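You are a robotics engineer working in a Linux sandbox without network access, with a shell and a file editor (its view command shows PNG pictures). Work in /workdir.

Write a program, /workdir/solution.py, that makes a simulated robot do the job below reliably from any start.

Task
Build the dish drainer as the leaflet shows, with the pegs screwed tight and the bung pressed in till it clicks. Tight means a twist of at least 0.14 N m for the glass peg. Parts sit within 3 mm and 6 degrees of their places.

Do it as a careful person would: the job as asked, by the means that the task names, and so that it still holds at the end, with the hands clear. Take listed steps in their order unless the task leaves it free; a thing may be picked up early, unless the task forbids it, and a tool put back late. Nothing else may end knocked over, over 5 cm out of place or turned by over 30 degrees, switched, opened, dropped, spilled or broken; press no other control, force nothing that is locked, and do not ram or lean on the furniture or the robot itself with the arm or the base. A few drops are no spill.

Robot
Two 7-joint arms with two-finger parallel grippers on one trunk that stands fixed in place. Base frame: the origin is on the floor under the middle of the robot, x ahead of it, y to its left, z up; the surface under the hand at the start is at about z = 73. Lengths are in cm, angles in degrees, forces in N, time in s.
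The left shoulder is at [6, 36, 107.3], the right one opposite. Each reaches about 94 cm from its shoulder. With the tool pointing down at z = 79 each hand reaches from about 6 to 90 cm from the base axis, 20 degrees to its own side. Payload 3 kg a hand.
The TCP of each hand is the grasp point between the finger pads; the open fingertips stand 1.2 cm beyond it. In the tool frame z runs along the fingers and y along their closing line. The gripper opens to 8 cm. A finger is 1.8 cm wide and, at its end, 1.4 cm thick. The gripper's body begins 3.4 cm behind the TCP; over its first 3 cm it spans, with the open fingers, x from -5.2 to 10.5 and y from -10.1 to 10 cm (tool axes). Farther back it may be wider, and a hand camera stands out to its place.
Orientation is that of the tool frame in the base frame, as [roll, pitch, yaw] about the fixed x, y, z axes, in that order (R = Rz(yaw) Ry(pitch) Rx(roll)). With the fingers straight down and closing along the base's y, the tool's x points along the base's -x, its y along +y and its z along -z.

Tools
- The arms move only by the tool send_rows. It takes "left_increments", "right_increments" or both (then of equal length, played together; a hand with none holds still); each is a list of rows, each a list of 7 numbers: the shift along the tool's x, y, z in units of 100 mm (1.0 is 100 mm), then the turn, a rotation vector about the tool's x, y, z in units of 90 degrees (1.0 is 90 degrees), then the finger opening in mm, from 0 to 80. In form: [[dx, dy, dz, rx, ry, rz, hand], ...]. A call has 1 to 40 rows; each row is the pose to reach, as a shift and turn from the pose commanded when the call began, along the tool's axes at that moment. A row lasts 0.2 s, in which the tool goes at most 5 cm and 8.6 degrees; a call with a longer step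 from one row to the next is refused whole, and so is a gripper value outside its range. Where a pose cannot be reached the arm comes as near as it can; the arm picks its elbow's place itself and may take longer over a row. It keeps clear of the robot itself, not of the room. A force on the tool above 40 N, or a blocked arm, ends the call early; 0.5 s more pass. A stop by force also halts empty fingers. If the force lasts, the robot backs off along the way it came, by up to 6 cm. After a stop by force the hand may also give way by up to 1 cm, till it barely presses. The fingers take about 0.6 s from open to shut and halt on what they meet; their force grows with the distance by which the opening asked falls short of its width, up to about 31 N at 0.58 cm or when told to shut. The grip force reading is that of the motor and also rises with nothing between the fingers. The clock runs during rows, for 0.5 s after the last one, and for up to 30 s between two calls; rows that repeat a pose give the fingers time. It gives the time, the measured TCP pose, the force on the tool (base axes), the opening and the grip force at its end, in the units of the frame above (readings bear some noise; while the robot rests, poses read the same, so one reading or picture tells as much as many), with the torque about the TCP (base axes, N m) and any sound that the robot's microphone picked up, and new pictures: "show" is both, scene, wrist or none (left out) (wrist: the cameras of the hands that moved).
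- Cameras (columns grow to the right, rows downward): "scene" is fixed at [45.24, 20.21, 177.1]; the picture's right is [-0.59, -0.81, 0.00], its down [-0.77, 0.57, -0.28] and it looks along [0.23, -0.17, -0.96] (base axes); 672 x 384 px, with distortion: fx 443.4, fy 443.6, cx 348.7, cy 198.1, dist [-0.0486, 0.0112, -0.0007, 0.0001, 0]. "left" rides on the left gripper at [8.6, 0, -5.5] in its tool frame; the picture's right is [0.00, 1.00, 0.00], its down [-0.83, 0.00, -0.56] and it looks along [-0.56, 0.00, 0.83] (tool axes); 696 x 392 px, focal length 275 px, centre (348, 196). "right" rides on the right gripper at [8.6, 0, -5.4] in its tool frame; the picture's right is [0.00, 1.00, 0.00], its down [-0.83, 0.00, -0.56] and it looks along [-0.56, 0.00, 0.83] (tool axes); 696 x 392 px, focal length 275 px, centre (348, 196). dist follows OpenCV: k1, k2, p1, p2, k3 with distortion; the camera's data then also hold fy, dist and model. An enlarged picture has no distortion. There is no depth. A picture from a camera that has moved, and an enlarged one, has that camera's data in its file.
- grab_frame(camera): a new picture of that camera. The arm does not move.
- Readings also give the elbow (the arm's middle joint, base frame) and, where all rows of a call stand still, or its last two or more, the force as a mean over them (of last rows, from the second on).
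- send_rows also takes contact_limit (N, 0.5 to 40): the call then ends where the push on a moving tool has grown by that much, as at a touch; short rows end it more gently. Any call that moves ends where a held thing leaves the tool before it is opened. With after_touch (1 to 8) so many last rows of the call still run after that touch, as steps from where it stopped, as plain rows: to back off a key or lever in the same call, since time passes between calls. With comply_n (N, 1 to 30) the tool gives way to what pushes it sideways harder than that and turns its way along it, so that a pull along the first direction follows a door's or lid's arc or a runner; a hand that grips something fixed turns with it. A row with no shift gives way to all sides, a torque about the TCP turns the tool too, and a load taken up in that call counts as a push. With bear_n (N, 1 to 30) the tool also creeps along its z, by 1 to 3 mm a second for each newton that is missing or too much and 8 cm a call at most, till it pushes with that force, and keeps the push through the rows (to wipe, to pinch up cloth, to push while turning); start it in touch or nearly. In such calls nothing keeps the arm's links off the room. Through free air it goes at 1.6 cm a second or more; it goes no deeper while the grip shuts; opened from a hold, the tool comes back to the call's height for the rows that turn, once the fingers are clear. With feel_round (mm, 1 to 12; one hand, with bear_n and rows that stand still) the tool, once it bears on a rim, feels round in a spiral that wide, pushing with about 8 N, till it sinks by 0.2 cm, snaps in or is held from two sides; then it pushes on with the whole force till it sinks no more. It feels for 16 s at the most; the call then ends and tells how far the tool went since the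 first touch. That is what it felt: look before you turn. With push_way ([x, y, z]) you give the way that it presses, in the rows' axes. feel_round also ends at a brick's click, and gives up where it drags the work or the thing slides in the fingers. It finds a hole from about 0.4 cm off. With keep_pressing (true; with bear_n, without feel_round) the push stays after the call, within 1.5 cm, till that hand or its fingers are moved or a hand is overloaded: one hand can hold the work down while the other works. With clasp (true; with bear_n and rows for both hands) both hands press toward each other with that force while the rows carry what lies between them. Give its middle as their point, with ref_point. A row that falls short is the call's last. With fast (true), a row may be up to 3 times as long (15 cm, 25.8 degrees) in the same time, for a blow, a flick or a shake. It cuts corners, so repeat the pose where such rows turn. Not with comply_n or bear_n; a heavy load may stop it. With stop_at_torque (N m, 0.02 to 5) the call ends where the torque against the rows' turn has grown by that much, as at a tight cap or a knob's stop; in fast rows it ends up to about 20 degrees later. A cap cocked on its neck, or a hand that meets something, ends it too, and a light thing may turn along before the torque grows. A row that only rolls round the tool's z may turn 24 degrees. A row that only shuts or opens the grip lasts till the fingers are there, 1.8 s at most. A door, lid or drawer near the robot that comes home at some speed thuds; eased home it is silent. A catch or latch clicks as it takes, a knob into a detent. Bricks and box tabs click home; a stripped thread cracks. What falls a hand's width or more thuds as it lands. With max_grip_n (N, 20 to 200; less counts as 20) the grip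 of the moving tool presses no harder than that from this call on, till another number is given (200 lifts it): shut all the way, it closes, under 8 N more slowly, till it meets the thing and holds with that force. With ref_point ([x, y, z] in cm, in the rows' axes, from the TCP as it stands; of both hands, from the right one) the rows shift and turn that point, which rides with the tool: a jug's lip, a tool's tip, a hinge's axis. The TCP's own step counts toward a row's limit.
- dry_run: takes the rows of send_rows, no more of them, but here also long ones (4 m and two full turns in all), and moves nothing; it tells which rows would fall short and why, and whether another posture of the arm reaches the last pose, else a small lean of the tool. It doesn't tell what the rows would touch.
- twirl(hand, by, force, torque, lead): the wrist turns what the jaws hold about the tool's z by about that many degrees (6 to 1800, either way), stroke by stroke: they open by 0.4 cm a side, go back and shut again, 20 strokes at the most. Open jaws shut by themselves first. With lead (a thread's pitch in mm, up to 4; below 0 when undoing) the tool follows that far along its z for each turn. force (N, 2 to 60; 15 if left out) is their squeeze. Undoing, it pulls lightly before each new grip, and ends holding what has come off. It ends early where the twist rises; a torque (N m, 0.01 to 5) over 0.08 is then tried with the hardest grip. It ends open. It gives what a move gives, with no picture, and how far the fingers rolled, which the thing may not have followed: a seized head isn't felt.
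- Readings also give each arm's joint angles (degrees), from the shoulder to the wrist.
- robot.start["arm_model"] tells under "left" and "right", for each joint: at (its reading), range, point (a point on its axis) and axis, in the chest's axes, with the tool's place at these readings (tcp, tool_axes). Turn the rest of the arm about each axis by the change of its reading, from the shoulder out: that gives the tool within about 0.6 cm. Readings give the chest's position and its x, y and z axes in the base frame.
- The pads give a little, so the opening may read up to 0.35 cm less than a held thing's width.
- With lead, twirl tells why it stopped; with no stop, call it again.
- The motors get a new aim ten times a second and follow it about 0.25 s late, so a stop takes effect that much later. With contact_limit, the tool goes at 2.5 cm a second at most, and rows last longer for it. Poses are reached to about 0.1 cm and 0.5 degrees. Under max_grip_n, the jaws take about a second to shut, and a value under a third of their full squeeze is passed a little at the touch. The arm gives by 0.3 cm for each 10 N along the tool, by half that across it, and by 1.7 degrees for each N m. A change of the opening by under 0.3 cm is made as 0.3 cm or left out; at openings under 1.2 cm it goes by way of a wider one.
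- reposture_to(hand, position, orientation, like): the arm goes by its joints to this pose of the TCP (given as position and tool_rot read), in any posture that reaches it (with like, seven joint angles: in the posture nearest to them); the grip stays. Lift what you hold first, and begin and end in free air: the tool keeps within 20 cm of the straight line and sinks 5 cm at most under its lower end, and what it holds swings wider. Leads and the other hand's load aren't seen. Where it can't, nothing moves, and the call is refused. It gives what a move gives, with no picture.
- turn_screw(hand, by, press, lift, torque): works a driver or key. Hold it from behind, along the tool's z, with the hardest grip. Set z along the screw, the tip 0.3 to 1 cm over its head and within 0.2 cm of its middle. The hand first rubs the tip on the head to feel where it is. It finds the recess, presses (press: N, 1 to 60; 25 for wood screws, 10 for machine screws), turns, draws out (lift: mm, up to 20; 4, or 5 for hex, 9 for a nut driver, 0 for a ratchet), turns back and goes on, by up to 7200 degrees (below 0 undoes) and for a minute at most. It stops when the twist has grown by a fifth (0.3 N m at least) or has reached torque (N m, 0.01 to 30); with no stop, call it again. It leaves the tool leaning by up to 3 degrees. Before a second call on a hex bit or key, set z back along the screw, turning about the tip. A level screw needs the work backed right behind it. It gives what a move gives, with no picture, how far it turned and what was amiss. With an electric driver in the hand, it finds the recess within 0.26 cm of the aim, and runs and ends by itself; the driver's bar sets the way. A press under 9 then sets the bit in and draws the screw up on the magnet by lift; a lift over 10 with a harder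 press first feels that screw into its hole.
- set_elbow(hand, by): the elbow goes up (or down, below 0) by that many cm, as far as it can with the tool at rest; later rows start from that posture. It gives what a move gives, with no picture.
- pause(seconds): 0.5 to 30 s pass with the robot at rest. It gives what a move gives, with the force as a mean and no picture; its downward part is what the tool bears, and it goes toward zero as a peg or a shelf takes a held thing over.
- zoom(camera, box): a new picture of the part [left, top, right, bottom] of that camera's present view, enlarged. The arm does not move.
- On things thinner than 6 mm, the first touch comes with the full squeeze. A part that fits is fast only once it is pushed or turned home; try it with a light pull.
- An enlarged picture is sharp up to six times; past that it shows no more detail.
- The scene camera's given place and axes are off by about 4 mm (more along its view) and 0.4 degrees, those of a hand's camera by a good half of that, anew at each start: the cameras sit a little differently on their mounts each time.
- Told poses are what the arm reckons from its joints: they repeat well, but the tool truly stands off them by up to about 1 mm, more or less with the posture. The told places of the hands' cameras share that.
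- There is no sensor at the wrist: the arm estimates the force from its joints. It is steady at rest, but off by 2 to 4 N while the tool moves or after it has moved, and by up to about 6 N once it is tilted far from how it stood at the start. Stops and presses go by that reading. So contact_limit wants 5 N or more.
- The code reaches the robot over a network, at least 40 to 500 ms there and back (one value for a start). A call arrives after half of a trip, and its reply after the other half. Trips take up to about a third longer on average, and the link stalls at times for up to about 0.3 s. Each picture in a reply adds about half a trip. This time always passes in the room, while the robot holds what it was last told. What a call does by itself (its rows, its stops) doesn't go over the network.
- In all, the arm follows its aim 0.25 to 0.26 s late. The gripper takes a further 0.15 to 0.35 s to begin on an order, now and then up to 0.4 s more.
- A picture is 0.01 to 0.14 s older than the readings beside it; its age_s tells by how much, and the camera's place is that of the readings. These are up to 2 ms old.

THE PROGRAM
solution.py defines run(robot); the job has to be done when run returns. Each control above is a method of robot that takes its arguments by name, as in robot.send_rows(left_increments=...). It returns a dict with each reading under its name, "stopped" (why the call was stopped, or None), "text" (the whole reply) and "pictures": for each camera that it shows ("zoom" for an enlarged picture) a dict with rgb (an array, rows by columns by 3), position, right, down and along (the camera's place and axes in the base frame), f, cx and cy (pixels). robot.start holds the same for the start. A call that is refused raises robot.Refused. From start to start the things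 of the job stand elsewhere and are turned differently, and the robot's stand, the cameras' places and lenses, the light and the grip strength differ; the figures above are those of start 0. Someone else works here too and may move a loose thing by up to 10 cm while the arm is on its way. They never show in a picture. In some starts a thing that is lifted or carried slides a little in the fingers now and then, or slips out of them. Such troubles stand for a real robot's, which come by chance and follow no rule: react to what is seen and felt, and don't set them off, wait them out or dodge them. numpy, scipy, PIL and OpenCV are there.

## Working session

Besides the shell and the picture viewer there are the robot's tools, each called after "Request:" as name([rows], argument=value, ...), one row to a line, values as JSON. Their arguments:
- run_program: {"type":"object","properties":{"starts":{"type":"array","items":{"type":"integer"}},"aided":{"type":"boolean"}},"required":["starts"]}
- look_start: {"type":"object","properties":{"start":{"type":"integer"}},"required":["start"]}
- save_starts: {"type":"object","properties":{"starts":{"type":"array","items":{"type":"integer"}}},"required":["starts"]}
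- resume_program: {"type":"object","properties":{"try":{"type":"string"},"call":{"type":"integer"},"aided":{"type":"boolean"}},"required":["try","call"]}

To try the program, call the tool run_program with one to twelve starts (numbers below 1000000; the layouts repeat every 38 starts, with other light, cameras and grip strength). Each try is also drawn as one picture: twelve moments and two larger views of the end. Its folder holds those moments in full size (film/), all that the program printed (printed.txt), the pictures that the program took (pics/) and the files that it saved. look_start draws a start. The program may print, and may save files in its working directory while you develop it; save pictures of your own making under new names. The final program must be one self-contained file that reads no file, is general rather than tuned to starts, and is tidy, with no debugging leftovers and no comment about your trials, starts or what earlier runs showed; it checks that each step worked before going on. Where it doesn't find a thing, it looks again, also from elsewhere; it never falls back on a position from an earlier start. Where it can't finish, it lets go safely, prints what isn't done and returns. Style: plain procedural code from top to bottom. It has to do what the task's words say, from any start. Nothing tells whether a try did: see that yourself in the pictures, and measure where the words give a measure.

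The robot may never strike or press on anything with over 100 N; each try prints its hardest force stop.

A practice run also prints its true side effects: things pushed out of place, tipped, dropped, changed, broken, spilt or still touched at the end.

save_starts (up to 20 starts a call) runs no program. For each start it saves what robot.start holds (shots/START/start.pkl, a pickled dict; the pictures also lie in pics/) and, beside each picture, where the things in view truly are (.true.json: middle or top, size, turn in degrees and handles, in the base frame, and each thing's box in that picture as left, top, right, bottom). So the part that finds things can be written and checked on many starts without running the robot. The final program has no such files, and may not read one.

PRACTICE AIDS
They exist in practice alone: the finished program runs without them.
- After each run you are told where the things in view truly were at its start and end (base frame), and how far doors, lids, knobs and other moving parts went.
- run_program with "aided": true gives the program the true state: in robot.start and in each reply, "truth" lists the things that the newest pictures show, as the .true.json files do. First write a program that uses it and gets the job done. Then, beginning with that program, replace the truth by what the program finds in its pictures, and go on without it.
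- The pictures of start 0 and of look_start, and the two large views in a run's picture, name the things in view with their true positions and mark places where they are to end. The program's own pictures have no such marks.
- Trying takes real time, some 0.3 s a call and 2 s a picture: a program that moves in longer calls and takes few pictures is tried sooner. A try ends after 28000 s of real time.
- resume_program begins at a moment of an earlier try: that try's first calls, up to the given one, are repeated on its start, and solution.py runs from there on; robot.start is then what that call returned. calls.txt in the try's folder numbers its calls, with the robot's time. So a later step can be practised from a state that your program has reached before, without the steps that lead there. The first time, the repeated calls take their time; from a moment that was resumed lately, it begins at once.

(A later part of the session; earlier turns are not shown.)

Request:
run_program(starts=[760000,760002,760005,760007,760011,760014,760018,760020,760023,760026,760028,760030])

```text
start 760000: the program ran to its end; ended at 1060 s after 350 calls; force stops 0; side effects: none; picture: runs/033_start760000/film.png
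truly, at the start (base frame, cm): beech rail middle [72.5, -22.7, 75.0], turned 0.0 degrees; beech rail middle [80.1, -30.2, 75.0], turned 5.0 degrees; plate hoop middle [79.5, 32.9, 78.8], turned -90.0 degrees; plate hoop middle [79.5, 29.7, 78.8], turned -90.0 degrees; plate hoop middle [79.5, 26.5, 78.8], turned -90.0 degrees; plate hoop middle [79.5, 23.3, 78.8], turned -90.0 degrees; plate hoop middle [79.5, 20.1, 78.8], turned -90.0 degrees; cutlery holder middle [61.3, 32.1, 78.5], turned -29.0 degrees; cutlery divider middle [64.2, 21.3, 79.2], turned -90.0 degrees; glass peg middle [61.0, -35.0, 78.3], turned 90.0 degrees; glass peg middle [66.8, -35.0, 78.3], turned 90.0 degrees; glass peg middle [72.6, -35.0, 78.3], turned 90.0 degrees; glass peg middle [78.4, -35.0, 78.3], turned 90.0 degrees; drain bung middle [75.4, -38.7, 75.1], turned 101.0 degrees; drainer base middle [71.5, -1.5, 76.2], turned -90.0 degrees; grey parts board middle [72.5, -1.5, 74.8], turned -90.0 degrees
truly, at the end (base frame, cm): beech rail middle [76.9, 2.6, 76.6], turned 90.0 degrees; beech rail middle [65.9, 2.5, 76.6], turned 90.0 degrees; plate hoop middle [71.4, -3.8, 80.6], turned -90.0 degrees; plate hoop middle [71.3, -0.6, 80.6], turned -90.0 degrees; plate hoop middle [71.3, 2.6, 80.6], turned -90.0 degrees; plate hoop middle [71.3, 5.8, 80.6], turned -90.0 degrees; plate hoop middle [71.3, 9.0, 80.6], turned -90.0 degrees; cutlery holder middle [74.1, -13.0, 79.1], turned -90.0 degrees; cutlery divider middle [74.0, -12.9, 80.2], turned -90.0 degrees; glass peg middle [76.8, 12.9, 81.9], turned 134.0 degrees; glass peg middle [65.9, -7.8, 81.9], turned 107.0 degrees; glass peg middle [76.9, -7.7, 81.9], turned 86.0 degrees; glass peg middle [65.8, 12.8, 81.9],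 turned 117.0 degrees; drain bung middle [65.6, -13.2, 75.9], turned 39.0 degrees; bottle pump middle [60.1, 72.0, 79.6], turned 0.0 degrees; palm brush middle [68.0, 72.5, 77.4], turned 90.0 degrees
The dish drainer is built.

start 760002: the program ran to its end; ended at 1084 s after 359 calls; force stops 0; side effects: none; picture: runs/033_start760002/film.png
truly, at the start (base frame, cm): beech rail middle [77.5, -17.7, 75.0], turned 0.0 degrees; beech rail middle [77.5, -23.5, 75.0], turned 0.0 degrees; plate hoop middle [84.5, 37.9, 78.8], turned -90.0 degrees; plate hoop middle [84.5, 34.7, 78.8], turned -90.0 degrees; plate hoop middle [84.5, 31.5, 78.8], turned -90.0 degrees; plate hoop middle [84.5, 28.3, 78.8], turned -90.0 degrees; plate hoop middle [84.5, 25.1, 78.8], turned -90.0 degrees; cutlery holder middle [70.2, 38.6, 78.5], turned 152.0 degrees; cutlery divider middle [69.2, 26.3, 79.2], turned -90.0 degrees; glass peg middle [66.0, -30.0, 78.3], turned 90.0 degrees; glass peg middle [71.8, -30.0, 78.3], turned 90.0 degrees; glass peg middle [77.6, -30.0, 78.3], turned 90.0 degrees; glass peg middle [83.4, -30.0, 78.3], turned 90.0 degrees; drain bung middle [92.0, -30.6, 75.1], turned -76.0 degrees; drainer base middle [76.5, 3.5, 76.2], turned -90.0 degrees; grey parts board middle [77.5, 3.5, 74.8], turned -90.0 degrees
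truly, at the end (base frame, cm): beech rail middle [77.4, 7.0, 76.6], turned 91.0 degrees; beech rail middle [66.4, 6.8, 76.6], turned 91.0 degrees; plate hoop middle [71.9, 3.7, 80.6], turned -89.0 degrees; plate hoop middle [71.9, 0.6, 80.6], turned -89.0 degrees; plate hoop middle [71.8, 13.3, 80.6], turned -89.0 degrees; plate hoop middle [71.9, 10.1, 80.6], turned -89.0 degrees; plate hoop middle [71.8, 6.9, 80.6], turned -90.0 degrees; cutlery holder middle [74.9, -8.5, 79.1], turned 91.0 degrees; cutlery divider middle [74.9, -8.4, 80.2], turned 90.0 degrees; glass peg middle [77.3, 17.2, 81.9], turned 124.0 degrees; glass peg middle [66.5, -3.5, 81.9], turned 95.0 degrees; glass peg middle [77.5, -3.4, 81.9], turned 92.0 degrees; glass peg middle [66.3, 17.1, 81.9], turned 118.0 degrees; drain bung middle [66.2, -8.9, 75.9], turned 52.0 degrees
The dish drainer is built.

start 760005: the program ran to its end; ended at 1221 s after 349 calls; force stops 1, the hardest at 40 N; side effects: none; picture: runs/033_start760005/film.png
truly, at the start (base frame, cm): beech rail middle [67.5, -27.7, 75.0], turned 0.0 degrees; beech rail middle [67.5, -33.5, 75.0], turned 0.0 degrees; plate hoop middle [74.5, 27.9, 78.8], turned -90.0 degrees; plate hoop middle [74.5, 24.7, 78.8], turned -90.0 degrees; plate hoop middle [74.5, 21.5, 78.8], turned -90.0 degrees; plate hoop middle [74.5, 18.3, 78.8], turned -90.0 degrees; plate hoop middle [74.5, 15.1, 78.8], turned -90.0 degrees; cutlery holder middle [62.4, 32.8, 78.3], turned 155.0 degrees; cutlery divider middle [59.2, 16.3, 79.2], turned -90.0 degrees; glass peg middle [56.0, -40.0, 78.3], turned 90.0 degrees; glass peg middle [61.8, -40.0, 78.3], turned 90.0 degrees; glass peg middle [67.6, -40.0, 78.3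], turned 90.0 degrees; glass peg middle [73.4, -40.0, 78.3], turned 90.0 degrees; drain bung middle [83.4, -39.9, 74.2], turned 109.0 degrees; grey parts board middle [67.5, -6.5, 74.8], turned -90.0 degrees; drainer base middle [66.5, -6.5, 76.2], turned -90.0 degrees
truly, at the end (base frame, cm): beech rail middle [71.9, -2.8, 76.6], turned 88.0 degrees; beech rail middle [60.9, -2.4, 76.6], turned 88.0 degrees; plate hoop middle [66.2, -9.0, 80.6], turned -92.0 degrees; plate hoop middle [66.3, -5.8, 80.6], turned -93.0 degrees; plate hoop middle [66.4, -2.6, 80.6], turned -93.0 degrees; plate hoop middle [66.5, 0.6, 80.6], turned -92.0 degrees; plate hoop middle [66.6, 3.8, 80.6], turned -92.0 degrees; cutlery holder middle [68.6, -18.2, 79.1], turned 88.0 degrees; cutlery divider middle [68.6, -18.2, 80.2], turned -92.0 degrees; glass peg middle [61.3, 7.9, 81.9], turned 109.0 degrees; glass peg middle [60.5, -12.6, 81.9], turned 107.0 degrees; glass peg middle [71.5, -13.1, 81.9], turned -29.0 degrees; glass peg middle [72.3, 7.5, 81.9], turned 111.0 degrees; drain bung middle [60.0, -18.0, 75.9], turned -148.0 degrees
The dish drainer is built.

start 760007: the program ran to its end; ended at 987 s after 334 calls; force stops 0; side effects: none; picture: runs/033_start760007/film.png
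truly, at the start (base frame, cm): beech rail middle [60.6, -16.8, 75.0], turned -179.0 degrees; beech rail middle [67.5, -23.5, 75.0], turned 0.0 degrees; plate hoop middle [74.5, 37.9, 78.8], turned -90.0 degrees; plate hoop middle [74.5, 34.7, 78.8], turned -90.0 degrees; plate hoop middle [74.5, 31.5, 78.8], turned -90.0 degrees; plate hoop middle [74.5, 28.3, 78.8], turned -90.0 degrees; plate hoop middle [74.5, 25.1, 78.8], turned -90.0 degrees; cutlery holder middle [56.7, 38.0, 78.5], turned 89.0 degrees; cutlery divider middle [59.2, 26.3, 79.2], turned -90.0 degrees; glass peg middle [56.0, -30.0, 78.3], turned 90.0 degrees; glass peg middle [61.8, -30.0, 78.3], turned 90.0 degrees; glass peg middle [67.6, -30.0, 78.3], turned 90.0 degrees; glass peg middle [73.4, -30.0, 78.3], turned 90.0 degrees; drain bung middle [82.1, -25.0, 75.1], turned 26.0 degrees; drainer base middle [66.5, 3.5, 76.2], turned -90.0 degrees; grey parts board middle [67.5, 3.5, 74.8], turned -90.0 degrees
truly, at the end (base frame, cm): beech rail middle [71.9, 6.5, 76.6], turned 90.0 degrees; beech rail middle [60.9, 6.7, 76.6], turned 90.0 degrees; plate hoop middle [66.4, 3.4, 80.6], turned -91.0 degrees; plate hoop middle [66.3, 0.3, 80.6], turned -91.0 degrees; plate hoop middle [66.4, 6.6, 80.6], turned -91.0 degrees; plate hoop middle [66.4, 9.8, 80.6], turned -90.0 degrees; plate hoop middle [66.5, 13.0, 80.6], turned -90.0 degrees; cutlery holder middle [69.0, -8.9, 79.1], turned -90.0 degrees; cutlery divider middle [68.9, -8.9, 80.2], turned -90.0 degrees; glass peg middle [61.0, 17.0, 81.9], turned 101.0 degrees; glass peg middle [60.8, -3.6, 81.9], turned 88.0 degrees; glass peg middle [72.0, 16.9, 81.9], turned 129.0 degrees; glass peg middle [71.8, -3.7, 81.9], turned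 87.0 degrees; drain bung middle [60.5, -9.0, 75.9], turned -46.0 degrees
The dish drainer is built.

start 760011: the program ran to its end; ended at 1193 s after 434 calls; force stops 0; side effects: none; picture: runs/033_start760011/film.png
truly, at the start (base frame, cm): beech rail middle [72.5, -17.7, 75.0], turned 0.0 degrees; beech rail middle [72.5, -23.5, 75.0], turned 0.0 degrees; plate hoop middle [79.5, 37.9, 78.8], turned -90.0 degrees; plate hoop middle [79.5, 34.7, 78.8], turned -90.0 degrees; plate hoop middle [79.5, 31.5, 78.8], turned -90.0 degrees; plate hoop middle [79.5, 28.3, 78.8], turned -90.0 degrees; plate hoop middle [79.5, 25.1, 78.8], turned -90.0 degrees; cutlery holder middle [55.5, 37.7, 78.1], turned -178.0 degrees; cutlery divider middle [64.2, 26.3, 79.2], turned -90.0 degrees; glass peg middle [61.0, -30.0, 78.3], turned 90.0 degrees; glass peg middle [66.8, -30.0, 78.3], turned 90.0 degrees; glass peg middle [72.6, -30.0, 78.3], turned 90.0 degrees; glass peg middle [78.4, -30.0, 78.3], turned 90.0 degrees; drain bung middle [55.0, -32.4, 74.2], turned -89.0 degrees; bottle pump middle [60.1, 77.0, 79.6], turned 0.0 degrees; palm brush middle [68.0, 77.5, 77.4], turned 90.0 degrees
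truly, at the end (base frame, cm): beech rail middle [76.5, 7.1, 76.6], turned 89.0 degrees; beech rail middle [65.5, 7.2, 76.6], turned 89.0 degrees; plate hoop middle [70.9, 4.0, 80.6], turned -91.0 degrees; plate hoop middle [70.9, 0.8, 80.6], turned -91.0 degrees; plate hoop middle [71.0, 7.2, 80.6], turned -91.0 degrees; plate hoop middle [71.0, 10.4, 80.6], turned -91.0 degrees; plate hoop middle [71.1, 13.6, 80.6], turned -91.0 degrees; cutlery holder middle [73.6, -8.4, 79.1], turned -91.0 degrees; cutlery divider middle [73.7, -8.4, 80.2], turned 89.0 degrees; glass peg middle [76.6, 17.4, 81.9], turned 125.0 degrees; glass peg middle [65.6, 17.5, 81.9], turned 131.0 degrees; glass peg middle [76.3, -3.2, 81.9], turned 86.0 degrees; glass peg middle [65.3, -3.1, 81.9], turned 103.0 degrees; drain bung middle [65.0, -8.5, 76.0], turned 11.0 degrees; bottle pump middle [60.1, 77.0, 79.6], turned 0.0 degrees; palm brush middle [68.0, 77.5, 77.4], turned 90.0 degrees
The dish drainer is built.

start 760014: the program ran to its end; ended at 1206 s after 367 calls; force stops 0; side effects: none; picture: runs/033_start760014/film.png
truly, at the start (base frame, cm): beech rail middle [77.5, -22.7, 75.0], turned 0.0 degrees; beech rail middle [77.5, -28.5, 75.0], turned 0.0 degrees; plate hoop middle [84.5, 32.9, 78.8], turned -90.0 degrees; plate hoop middle [84.5, 29.7, 78.8], turned -90.0 degrees; plate hoop middle [84.5, 26.5, 78.8], turned -90.0 degrees; plate hoop middle [84.5, 23.3, 78.8], turned -90.0 degrees; plate hoop middle [84.5, 20.1, 78.8], turned -90.0 degrees; cutlery holder middle [63.2, 29.6, 78.5], turned -1.0 degrees; cutlery divider middle [69.2, 21.3, 79.2], turned -90.0 degrees; glass peg middle [66.0, -35.0, 78.3], turned 90.0 degrees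; glass peg middle [71.8, -35.0, 78.3], turned 90.0 degrees; glass peg middle [77.6, -35.0, 78.3], turned 90.0 degrees; glass peg middle [83.4, -35.0, 78.3], turned 90.0 degrees; drain bung middle [91.9, -27.0, 75.1], turned 73.0 degrees; bottle pump middle [65.1, 72.0, 79.6], turned 0.0 degrees; palm brush middle [73.0, 72.5, 77.4], turned 90.0 degrees
truly, at the end (base frame, cm): beech rail middle [79.8, 2.5, 76.6], turned 90.0 degrees; beech rail middle [68.7, 2.6, 76.6], turned 90.0 degrees; plate hoop middle [74.3, -3.8, 80.6], turned -90.0 degrees; plate hoop middle [74.3, -0.6, 80.6], turned -90.0 degrees; plate hoop middle [74.2, 2.6, 80.6], turned -90.0 degrees; plate hoop middle [74.2, 5.7, 80.6], turned -90.0 degrees; plate hoop middle [74.3, 9.0, 80.6], turned -91.0 degrees; cutlery holder middle [77.1, -13.0, 79.1], turned 90.0 degrees; cutlery divider middle [77.1, -13.0, 80.2], turned 90.0 degrees; glass peg middle [79.8, 12.8, 81.9], turned 117.0 degrees; glass peg middle [68.7, -7.7, 81.9], turned 90.0 degrees; glass peg middle [79.7, -7.8, 81.9], turned 84.0 degrees; glass peg middle [68.8, 12.9, 81.9], turned 117.0 degrees; drain bung middle [68.4, -13.1, 75.9], turned -158.0 degrees; bottle pump middle [65.1, 72.0, 79.6], turned 0.0 degrees; palm brush middle [73.0, 72.5, 77.4], turned 90.0 degrees
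The dish drainer is built.

start 760018: the program ran to its end; ended at 1013 s after 346 calls; force stops 0; side effects: none; picture: runs/033_start760018/film.png
truly, at the start (base frame, cm): beech rail middle [67.5, -27.7, 75.0], turned 0.0 degrees; beech rail middle [67.5, -33.5, 75.0], turned 0.0 degrees; plate hoop middle [74.5, 27.9, 78.8], turned -90.0 degrees; plate hoop middle [74.5, 24.7, 78.8], turned -90.0 degrees; plate hoop middle [74.5, 21.5, 78.8], turned -90.0 degrees; plate hoop middle [74.5, 18.3, 78.8], turned -90.0 degrees; plate hoop middle [74.5, 15.1, 78.8], turned -90.0 degrees; cutlery holder middle [55.3, 26.0, 78.5], turned -113.0 degrees; cutlery divider middle [59.2, 16.3, 79.2], turned -90.0 degrees; glass peg middle [56.0, -40.0, 78.3], turned 90.0 degrees; glass peg middle [61.8, -40.0, 78.3], turned 90.0 degrees; glass peg middle [67.6, -40.0, 78.3], turned 90.0 degrees; glass peg middle [73.4, -40.0, 78.3], turned 90.0 degrees; drain bung middle [74.6, -47.0, 74.2], turned 0.0 degrees; grey parts board middle [67.5, -6.5, 74.8], turned -90.0 degrees; drainer base middle [66.5, -6.5, 76.2], turned -90.0 degrees
truly, at the end (base frame, cm): beech rail middle [72.0, -3.2, 76.6], turned 90.0 degrees; beech rail middle [61.0, -3.2, 76.6], turned 90.0 degrees; plate hoop middle [66.5, -9.6, 80.6], turned -90.0 degrees; plate hoop middle [66.5, -6.4, 80.6], turned -90.0 degrees; plate hoop middle [66.6, -3.2, 80.6], turned -90.0 degrees; plate hoop middle [66.6, 0.0, 80.6], turned -90.0 degrees; plate hoop middle [66.5, 3.2, 80.6], turned -90.0 degrees; cutlery holder middle [69.2, -18.8, 79.1], turned 90.0 degrees; cutlery divider middle [69.2, -18.7, 80.2], turned -90.0 degrees; glass peg middle [61.0, 7.1, 81.9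], turned 131.0 degrees; glass peg middle [61.0, -13.5, 81.9], turned 96.0 degrees; glass peg middle [72.0, 7.1, 81.9], turned 104.0 degrees; glass peg middle [72.0, -13.5, 81.9], turned 90.0 degrees; drain bung middle [60.7, -18.9, 75.9], turned 153.0 degrees; bottle pump middle [55.1, 67.0, 79.6], turned 0.0 degrees; palm brush middle [63.0, 67.5, 77.4], turned 90.0 degrees
The dish drainer is built.

start 760020: the program ran to its end; ended at 1116 s after 324 calls; force stops 0; side effects: none; picture: runs/033_start760020/film.png
truly, at the start (base frame, cm): beech rail middle [67.5, -22.7, 75.0], turned 0.0 degrees; beech rail middle [69.0, -29.4, 75.0], turned 169.0 degrees; plate hoop middle [74.5, 32.9, 78.8], turned -90.0 degrees; plate hoop middle [74.5, 29.7, 78.8], turned -90.0 degrees; plate hoop middle [74.5, 26.5, 78.8], turned -90.0 degrees; plate hoop middle [74.5, 23.3, 78.8], turned -90.0 degrees; plate hoop middle [74.5, 20.1, 78.8], turned -90.0 degrees; cutlery holder middle [52.9, 31.9, 78.5], turned -157.0 degrees; cutlery divider middle [59.2, 21.3, 79.2], turned -90.0 degrees; glass peg middle [56.0, -35.0, 78.3], turned 90.0 degrees; glass peg middle [61.8, -35.0, 78.3], turned 90.0 degrees; glass peg middle [67.6, -35.0, 78.3], turned 90.0 degrees; glass peg middle [73.4, -35.0, 78.3], turned 90.0 degrees; drain bung middle [57.8, -39.2, 75.1], turned 81.0 degrees; grey parts board middle [67.5, -1.5, 74.8], turned -90.0 degrees; drainer base middle [66.5, -1.5, 76.2], turned -90.0 degrees
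truly, at the end (base frame, cm): beech rail middle [71.5, 2.4, 76.6], turned 90.0 degrees; beech rail middle [60.4, 2.3, 76.6], turned -90.0 degrees; plate hoop middle [66.0, -4.0, 80.6], turned -90.0 degrees; plate hoop middle [65.9, -0.8, 80.6], turned -90.0 degrees; plate hoop middle [65.9, 2.4, 80.6], turned -90.0 degrees; plate hoop middle [65.9, 5.5, 80.6], turned -90.0 degrees; plate hoop middle [65.9, 8.8, 80.6], turned -90.0 degrees; cutlery holder middle [68.7, -13.1, 79.1], turned 90.0 degrees; cutlery divider middle [68.7, -13.1, 80.2], turned -90.0 degrees; glass peg middle [60.4, 12.6, 81.9], turned 110.0 degrees; glass peg middle [71.4, 12.7, 81.9], turned 120.0 degrees; glass peg middle [71.5, -7.9, 81.9], turned 104.0 degrees; glass peg middle [60.5, -8.0, 81.9], turned 113.0 degrees; drain bung middle [60.2, -13.4, 75.9], turned 29.0 degrees
The dish drainer is built.

start 760023: the program ran to its end; ended at 1082 s after 373 calls; force stops 0; side effects: none; picture: runs/033_start760023/film.png
truly, at the start (base frame, cm): beech rail middle [67.5, -17.7, 75.0], turned 0.0 degrees; beech rail middle [67.5, -23.5, 75.0], turned 0.0 degrees; plate hoop middle [74.5, 37.9, 78.8], turned -90.0 degrees; plate hoop middle [74.5, 34.7, 78.8], turned -90.0 degrees; plate hoop middle [74.5, 31.5, 78.8], turned -90.0 degrees; plate hoop middle [74.5, 28.3, 78.8], turned -90.0 degrees; plate hoop middle [74.5, 25.1, 78.8], turned -90.0 degrees; cutlery holder middle [59.9, 38.7, 78.5], turned -117.0 degrees; cutlery divider middle [59.2, 26.3, 79.2], turned -90.0 degrees; glass peg middle [56.0, -30.0, 78.3], turned 90.0 degrees; glass peg middle [61.8, -30.0, 78.3], turned 90.0 degrees; glass peg middle [67.6, -30.0, 78.3], turned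 90.0 degrees; glass peg middle [73.4, -30.0, 78.3], turned 90.0 degrees; drain bung middle [80.9, -33.5, 75.1], turned -155.0 degrees; bottle pump middle [55.1, 77.0, 79.6], turned 0.0 degrees; palm brush middle [63.0, 77.5, 77.4], turned 90.0 degrees
truly, at the end (base frame, cm): beech rail middle [72.2, 7.0, 76.6], turned 90.0 degrees; beech rail middle [61.1, 6.8, 76.6], turned 90.0 degrees; plate hoop middle [66.6, 3.7, 80.6], turned -89.0 degrees; plate hoop middle [66.7, 0.5, 80.6], turned -90.0 degrees; plate hoop middle [66.6, 6.9, 80.6], turned -90.0 degrees; plate hoop middle [66.6, 10.1, 80.6], turned -89.0 degrees; plate hoop middle [66.6, 13.3, 80.6], turned -89.0 degrees; cutlery holder middle [69.5, -8.6, 79.1], turned -90.0 degrees; cutlery divider middle [69.5, -8.7, 80.2], turned -90.0 degrees; glass peg middle [61.1, 17.2, 81.9], turned 122.0 degrees; glass peg middle [61.2, -3.4, 81.9], turned 88.0 degrees; glass peg middle [72.2, -3.4, 81.9], turned 90.0 degrees; glass peg middle [72.1, 17.2, 81.9], turned 123.0 degrees; drain bung middle [61.0, -8.8, 75.9], turned 176.0 degrees; bottle pump middle [55.1, 77.0, 79.6], turned 0.0 degrees; palm brush middle [63.0, 77.5, 77.4], turned 90.0 degrees
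The dish drainer is built.

start 760026: the program ran to its end; ended at 1007 s after 349 calls; force stops 0; side effects: none; picture: runs/033_start760026/film.png
truly, at the start (base frame, cm): beech rail middle [72.5, -17.7, 75.0], turned 0.0 degrees; beech rail middle [69.6, -23.0, 75.0], turned -8.0 degrees; plate hoop middle [79.5, 37.9, 78.8], turned -90.0 degrees; plate hoop middle [79.5, 34.7, 78.8], turned -90.0 degrees; plate hoop middle [79.5, 31.5, 78.8], turned -90.0 degrees; plate hoop middle [79.5, 28.3, 78.8], turned -90.0 degrees; plate hoop middle [79.5, 25.1, 78.8], turned -90.0 degrees; cutlery holder middle [61.5, 38.1, 78.5], turned 173.0 degrees; cutlery divider middle [64.2, 26.3, 79.2], turned -90.0 degrees; glass peg middle [61.0, -30.0, 78.3], turned 90.0 degrees; glass peg middle [66.8, -30.0, 78.3], turned 90.0 degrees; glass peg middle [72.6, -30.0, 78.3], turned 90.0 degrees; glass peg middle [78.4, -30.0, 78.3], turned 90.0 degrees; drain bung middle [84.8, -33.8, 75.1], turned -114.0 degrees; grey parts board middle [72.5, 3.5, 74.8], turned -90.0 degrees; drainer base middle [71.5, 3.5, 76.2], turned -90.0 degrees
truly, at the end (base frame, cm): beech rail middle [77.4, 7.2, 76.6], turned 90.0 degrees; beech rail middle [66.4, 7.2, 76.6], turned -90.0 degrees; plate hoop middle [72.0, 4.1, 80.6], turned -90.0 degrees; plate hoop middle [72.0, 0.9, 80.6], turned -90.0 degrees; plate hoop middle [71.9, 7.2, 80.6], turned -90.0 degrees; plate hoop middle [71.9, 10.5, 80.6], turned -90.0 degrees; plate hoop middle [71.9, 13.6, 80.6], turned -90.0 degrees; cutlery holder middle [74.7, -8.2, 79.1], turned -89.0 degrees; cutlery divider middle [74.8, -8.2, 80.2], turned 91.0 degrees; glass peg middle [77.3, 17.6, 81.9],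 turned 131.0 degrees; glass peg middle [66.4, -3.1, 81.9], turned 99.0 degrees; glass peg middle [66.3, 17.5, 81.9], turned 128.0 degrees; glass peg middle [77.4, -3.0, 81.9], turned 97.0 degrees; drain bung middle [66.2, -8.5, 75.9], turned 51.0 degrees; palm brush middle [68.0, 77.5, 77.4], turned 90.0 degrees
The dish drainer is built.

start 760028: the program ran to its end; ended at 1193 s after 398 calls; force stops 0; side effects: none; picture: runs/033_start760028/film.png
truly, at the start (base frame, cm): beech rail middle [72.5, -17.7, 75.0], turned 0.0 degrees; beech rail middle [72.5, -23.5, 75.0], turned 0.0 degrees; plate hoop middle [79.5, 37.9, 78.8], turned -90.0 degrees; plate hoop middle [79.5, 34.7, 78.8], turned -90.0 degrees; plate hoop middle [79.5, 31.5, 78.8], turned -90.0 degrees; plate hoop middle [79.5, 28.3, 78.8], turned -90.0 degrees; plate hoop middle [79.5, 25.1, 78.8], turned -90.0 degrees; cutlery holder middle [65.8, 39.1, 78.5], turned -50.0 degrees; cutlery divider middle [64.2, 26.3, 79.2], turned -90.0 degrees; glass peg middle [61.0, -30.0, 78.3], turned 90.0 degrees; glass peg middle [66.8, -30.0, 78.3], turned 90.0 degrees; glass peg middle [72.6, -30.0, 78.3], turned 90.0 degrees; glass peg middle [78.4, -30.0, 78.3], turned 90.0 degrees; drain bung middle [80.6, -38.2, 74.1], turned 10.0 degrees; bottle pump middle [60.0, 77.0, 79.6], turned 0.0 degrees; palm brush middle [68.0, 77.5, 77.4], turned 90.0 degrees
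truly, at the end (base frame, cm): beech rail middle [76.8, 7.0, 76.6], turned 90.0 degrees; beech rail middle [65.8, 6.9, 76.6], turned 91.0 degrees; plate hoop middle [71.3, 3.8, 80.6], turned -90.0 degrees; plate hoop middle [71.3, 0.6, 80.6], turned -89.0 degrees; plate hoop middle [71.2, 7.0, 80.6], turned -90.0 degrees; plate hoop middle [71.2, 10.2, 80.6], turned -90.0 degrees; plate hoop middle [71.3, 13.4, 80.6], turned -89.0 degrees; cutlery holder middle [74.2, -8.4, 79.1], turned 91.0 degrees; cutlery divider middle [74.2, -8.4, 80.2], turned 91.0 degrees; glass peg middle [76.7, 17.3, 81.9], turned 127.0 degrees; glass peg middle [65.9, -3.4, 81.9], turned 97.0 degrees; glass peg middle [76.9, -3.3, 81.9], turned 93.0 degrees; glass peg middle [65.7, 17.2, 81.9], turned 118.0 degrees; drain bung middle [65.6, -8.8, 75.9], turned 64.0 degrees; bottle pump middle [60.0, 77.0, 79.6], turned 0.0 degrees; palm brush middle [68.0, 77.5, 77.4], turned 90.0 degrees
The dish drainer is built.

start 760030: the program ran to its end; ended at 968 s after 312 calls; force stops 0; side effects: none; picture: runs/033_start760030/film.png
truly, at the start (base frame, cm): beech rail middle [67.5, -22.7, 75.0], turned 0.0 degrees; beech rail middle [67.5, -28.5, 75.0], turned 0.0 degrees; plate hoop middle [74.5, 32.9, 78.8], turned -90.0 degrees; plate hoop middle [74.5, 29.7, 78.8], turned -90.0 degrees; plate hoop middle [74.5, 26.5, 78.8], turned -90.0 degrees; plate hoop middle [74.5, 23.3, 78.8], turned -90.0 degrees; plate hoop middle [74.5, 20.1, 78.8], turned -90.0 degrees; cutlery holder middle [61.3, 32.4, 78.5], turned 115.0 degrees; cutlery divider middle [59.2, 21.3, 79.2], turned -90.0 degrees; glass peg middle [56.0, -35.0, 78.3], turned 90.0 degrees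; glass peg middle [61.8, -35.0, 78.3], turned 90.0 degrees; glass peg middle [67.6, -35.0, 78.3], turned 90.0 degrees; glass peg middle [73.4, -35.0, 78.3], turned 90.0 degrees; drain bung middle [81.7, -23.6, 75.1], turned -85.0 degrees; grey parts board middle [67.5, -1.5, 74.8], turned -90.0 degrees; drainer base middle [66.5, -1.5, 76.2], turned -90.0 degrees
truly, at the end (base frame, cm): beech rail middle [71.7, 2.1, 76.6], turned 90.0 degrees; beech rail middle [60.7, 2.2, 76.6], turned 90.0 degrees; plate hoop middle [66.1, -4.2, 80.6], turned -90.0 degrees; plate hoop middle [66.1, -1.0, 80.6], turned -90.0 degrees; plate hoop middle [66.2, 2.2, 80.6], turned -90.0 degrees; plate hoop middle [66.3, 5.4, 80.6], turned -90.0 degrees; plate hoop middle [66.2, 8.6, 80.6], turned -90.0 degrees; cutlery holder middle [68.8, -13.3, 79.1], turned -90.0 degrees; cutlery divider middle [68.8, -13.3, 80.2], turned -90.0 degrees; glass peg middle [71.7, 12.4, 81.9], turned 137.0 degrees; glass peg middle [60.7, 12.5, 81.9], turned 122.0 degrees; glass peg middle [60.6, -8.1, 81.9], turned 93.0 degrees; glass peg middle [71.6, -8.2, 81.9], turned 81.0 degrees; drain bung middle [60.3, -13.5, 75.9], turned -160.0 degrees
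The dish drainer is built.
```

```bash
cd /workdir && cat t77.py && python3 t77.py 'runs/033_*' ; cat t61.py; ls runs/033_start760011; head -30 runs/033_start760011/printed.txt
```

```text
import sys,glob,re,numpy as np
for d in sorted(glob.glob(sys.argv[1])):
    L=open(d+'/log.txt').read().split('\n'); on=False; out=[]
    for i,l in enumerate(L):
        if ' leg bung' in l: on=True
        if 'STEP 11' in l: on=False
        if not on: continue
        m=re.search(r'y(-?\d+) t(\d+) e \[(.*?)\] \[(.*?)\] F \[(.*?)\] T .* w ([\d.]+) .*contact=(\d+)',l)
        if m and int(m[7])>=10:
            e=np.array(m[3].split(),float); out.append('%s t%s lat%.2f w%s%s%s'%(m[7],m[2],np.hypot(*e[:2]),m[6],' SNAP'*('snap' in l),' nostop'*('stopped in' not in l)))
        if 'in place bung' in l: out.append('['+l.split()[5]+' z'+l.split('[')[1].split()[2]+']')
    print(d[5:],' | '.join(out)[:220])
import glob,re,sys,numpy as np
for d in sorted(sum([glob.glob(f'runs/{r}_start*') for r in sys.argv[1:]],[])):
    out=[]
    for l in open(d+'/log.txt'):
        m=re.search(r'#(\d+) take (\w+) (\w+) q([\d.]+) \[(.*?)\] \[(.*?)\]',l)
        if m:
            x=np.array(m[5].split(),float)
            if float(m[4])<0.6 or np.linalg.norm(x[:3])>0.8: out.append('#%s %s q%s d%.1f'%(m[1],m[2],m[4],np.linalg.norm(x[:3])))
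        if 'LOST' in l: out.append('LOST '+l.split()[1]+l.split()[3])
        if 'find base' in l: out.append('B'+l.split()[1])
    print(d[5:],'; '.join(out))
calls.txt
film
film.png
pics
printed.txt
solution.py
The dish drainer is built.Traceback (most recent call last):
  File "/workdir/t77.py", line 3, in <module>
    L=open(d+'/log.txt').read().split('\n'); on=False; out=[]
      ~~~~^^^^^^^^^^^^^^
FileNotFoundError: [Errno 2] No such file or directory: 'runs/033_start760000/log.txt'
```

View /workdir/runs/033_start760011/film.png

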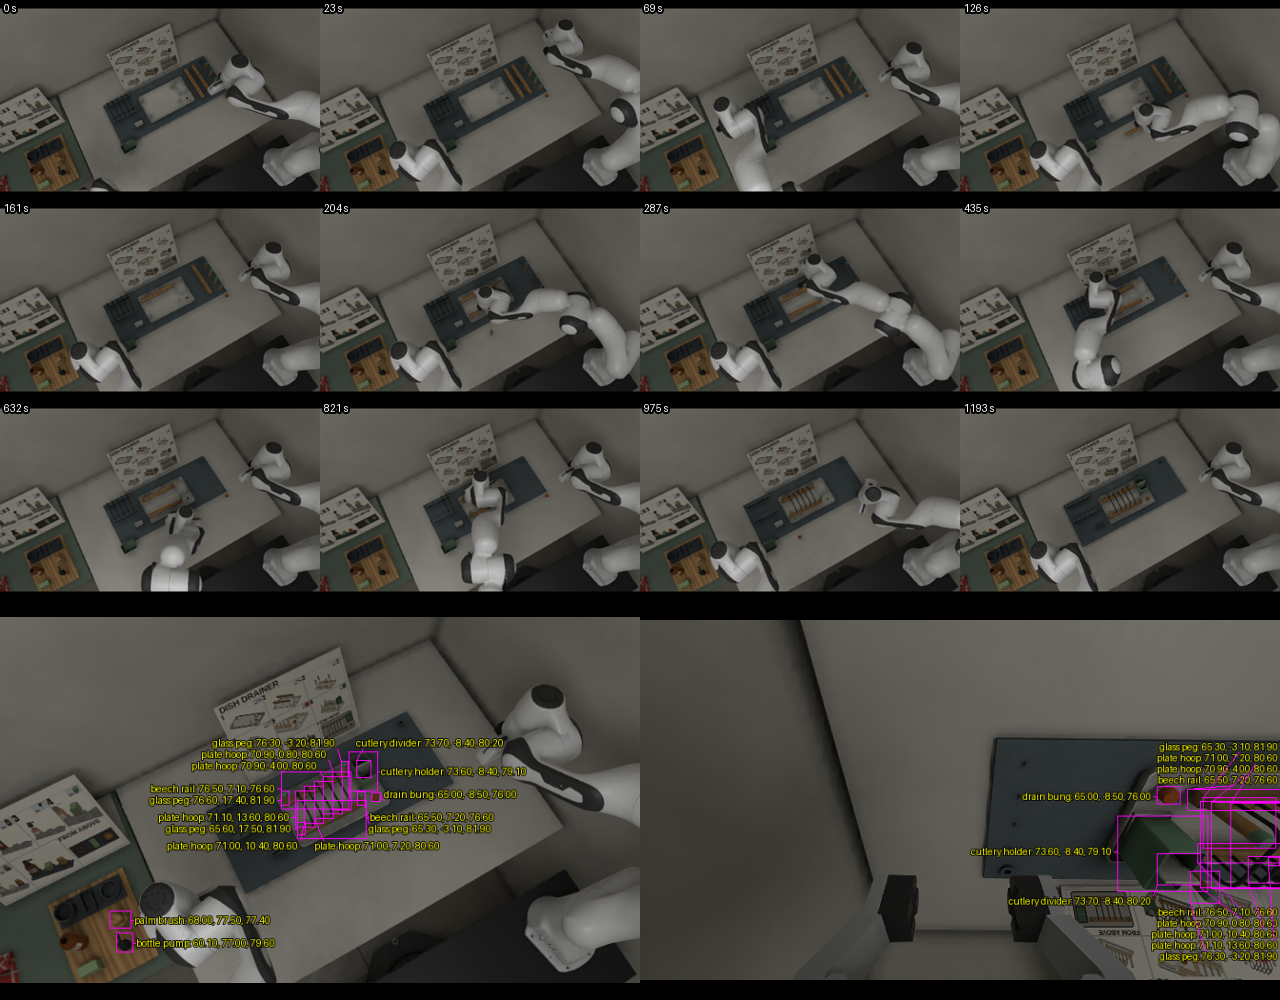

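```bash
cd /workdir && head -5 runs/033_start760011/calls.txt; sed -n 330,400p runs/033_start760011/calls.txt | cut -c1-220; grep -il "click" runs/033_*/calls.txt
```

```text
1 2.8 s send_rows
2 4.2 s send_rows
3 4.3 s zoom
4 6.8 s send_rows
5 8.4 s send_rows
330 980.8 s zoom
331 982.9 s send_rows
332 983.0 s zoom
333 984.7 s send_rows
334 984.8 s zoom
335 995.4 s send_rows
336 995.6 s zoom
337 997.7 s send_rows
338 997.8 s zoom
339 999.6 s send_rows
340 999.7 s zoom
341 1020.5 s send_rows
342 1023.1 s send_rows
343 1023.2 s zoom
344 1024.4 s send_rows
345 1026.4 s send_rows
346 1027.6 s send_rows
347 1029.0 s send_rows
348 1030.5 s send_rows
349 1030.6 s zoom
350 1032.3 s send_rows
351 1034.1 s send_rows
352 1035.7 s send_rows
353 1037.3 s send_rows
354 1038.3 s set_elbow
355 1040.1 s send_rows
356 1041.3 s send_rows
357 1043.5 s send_rows
358 1043.6 s zoom
359 1045.7 s send_rows
360 1045.8 s zoom
361 1047.5 s send_rows
362 1047.7 s zoom
363 1065.5 s set_elbow
364 1067.7 s send_rows
365 1071.0 s send_rows
366 1071.2 s zoom
367 1072.3 s send_rows
368 1074.3 s send_rows
369 1075.5 s send_rows
370 1077.0 s send_rows
371 1078.1 s set_elbow
372 1081.3 s send_rows
373 1082.4 s set_elbow
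374 1084.6 s send_rows
375 1084.8 s zoom
376 1086.0 s set_elbow
377 1092.2 s send_rows
378 1092.3 s zoom
379 1096.2 s send_rows
380 1099.0 s send_rows
381 1100.2 s send_rows
382 1100.4 s zoom
383 1101.5 s send_rows
384 1103.8 s send_rows
385 1109.1 s send_rows
386 1110.1 s send_rows
387 1111.5 s send_rows
388 1111.6 s zoom
389 1115.6 s send_rows
390 1117.0 s send_rows
391 1118.6 s send_rows
392 1119.5 s send_rows
393 1121.9 s send_rows
394 1122.0 s zoom
395 1123.2 s send_rows
396 1125.2 s send_rows
397 1126.9 s send_rows
398 1128.3 s send_rows
399 1129.2 s set_elbow
400 1134.5 s send_rows
```

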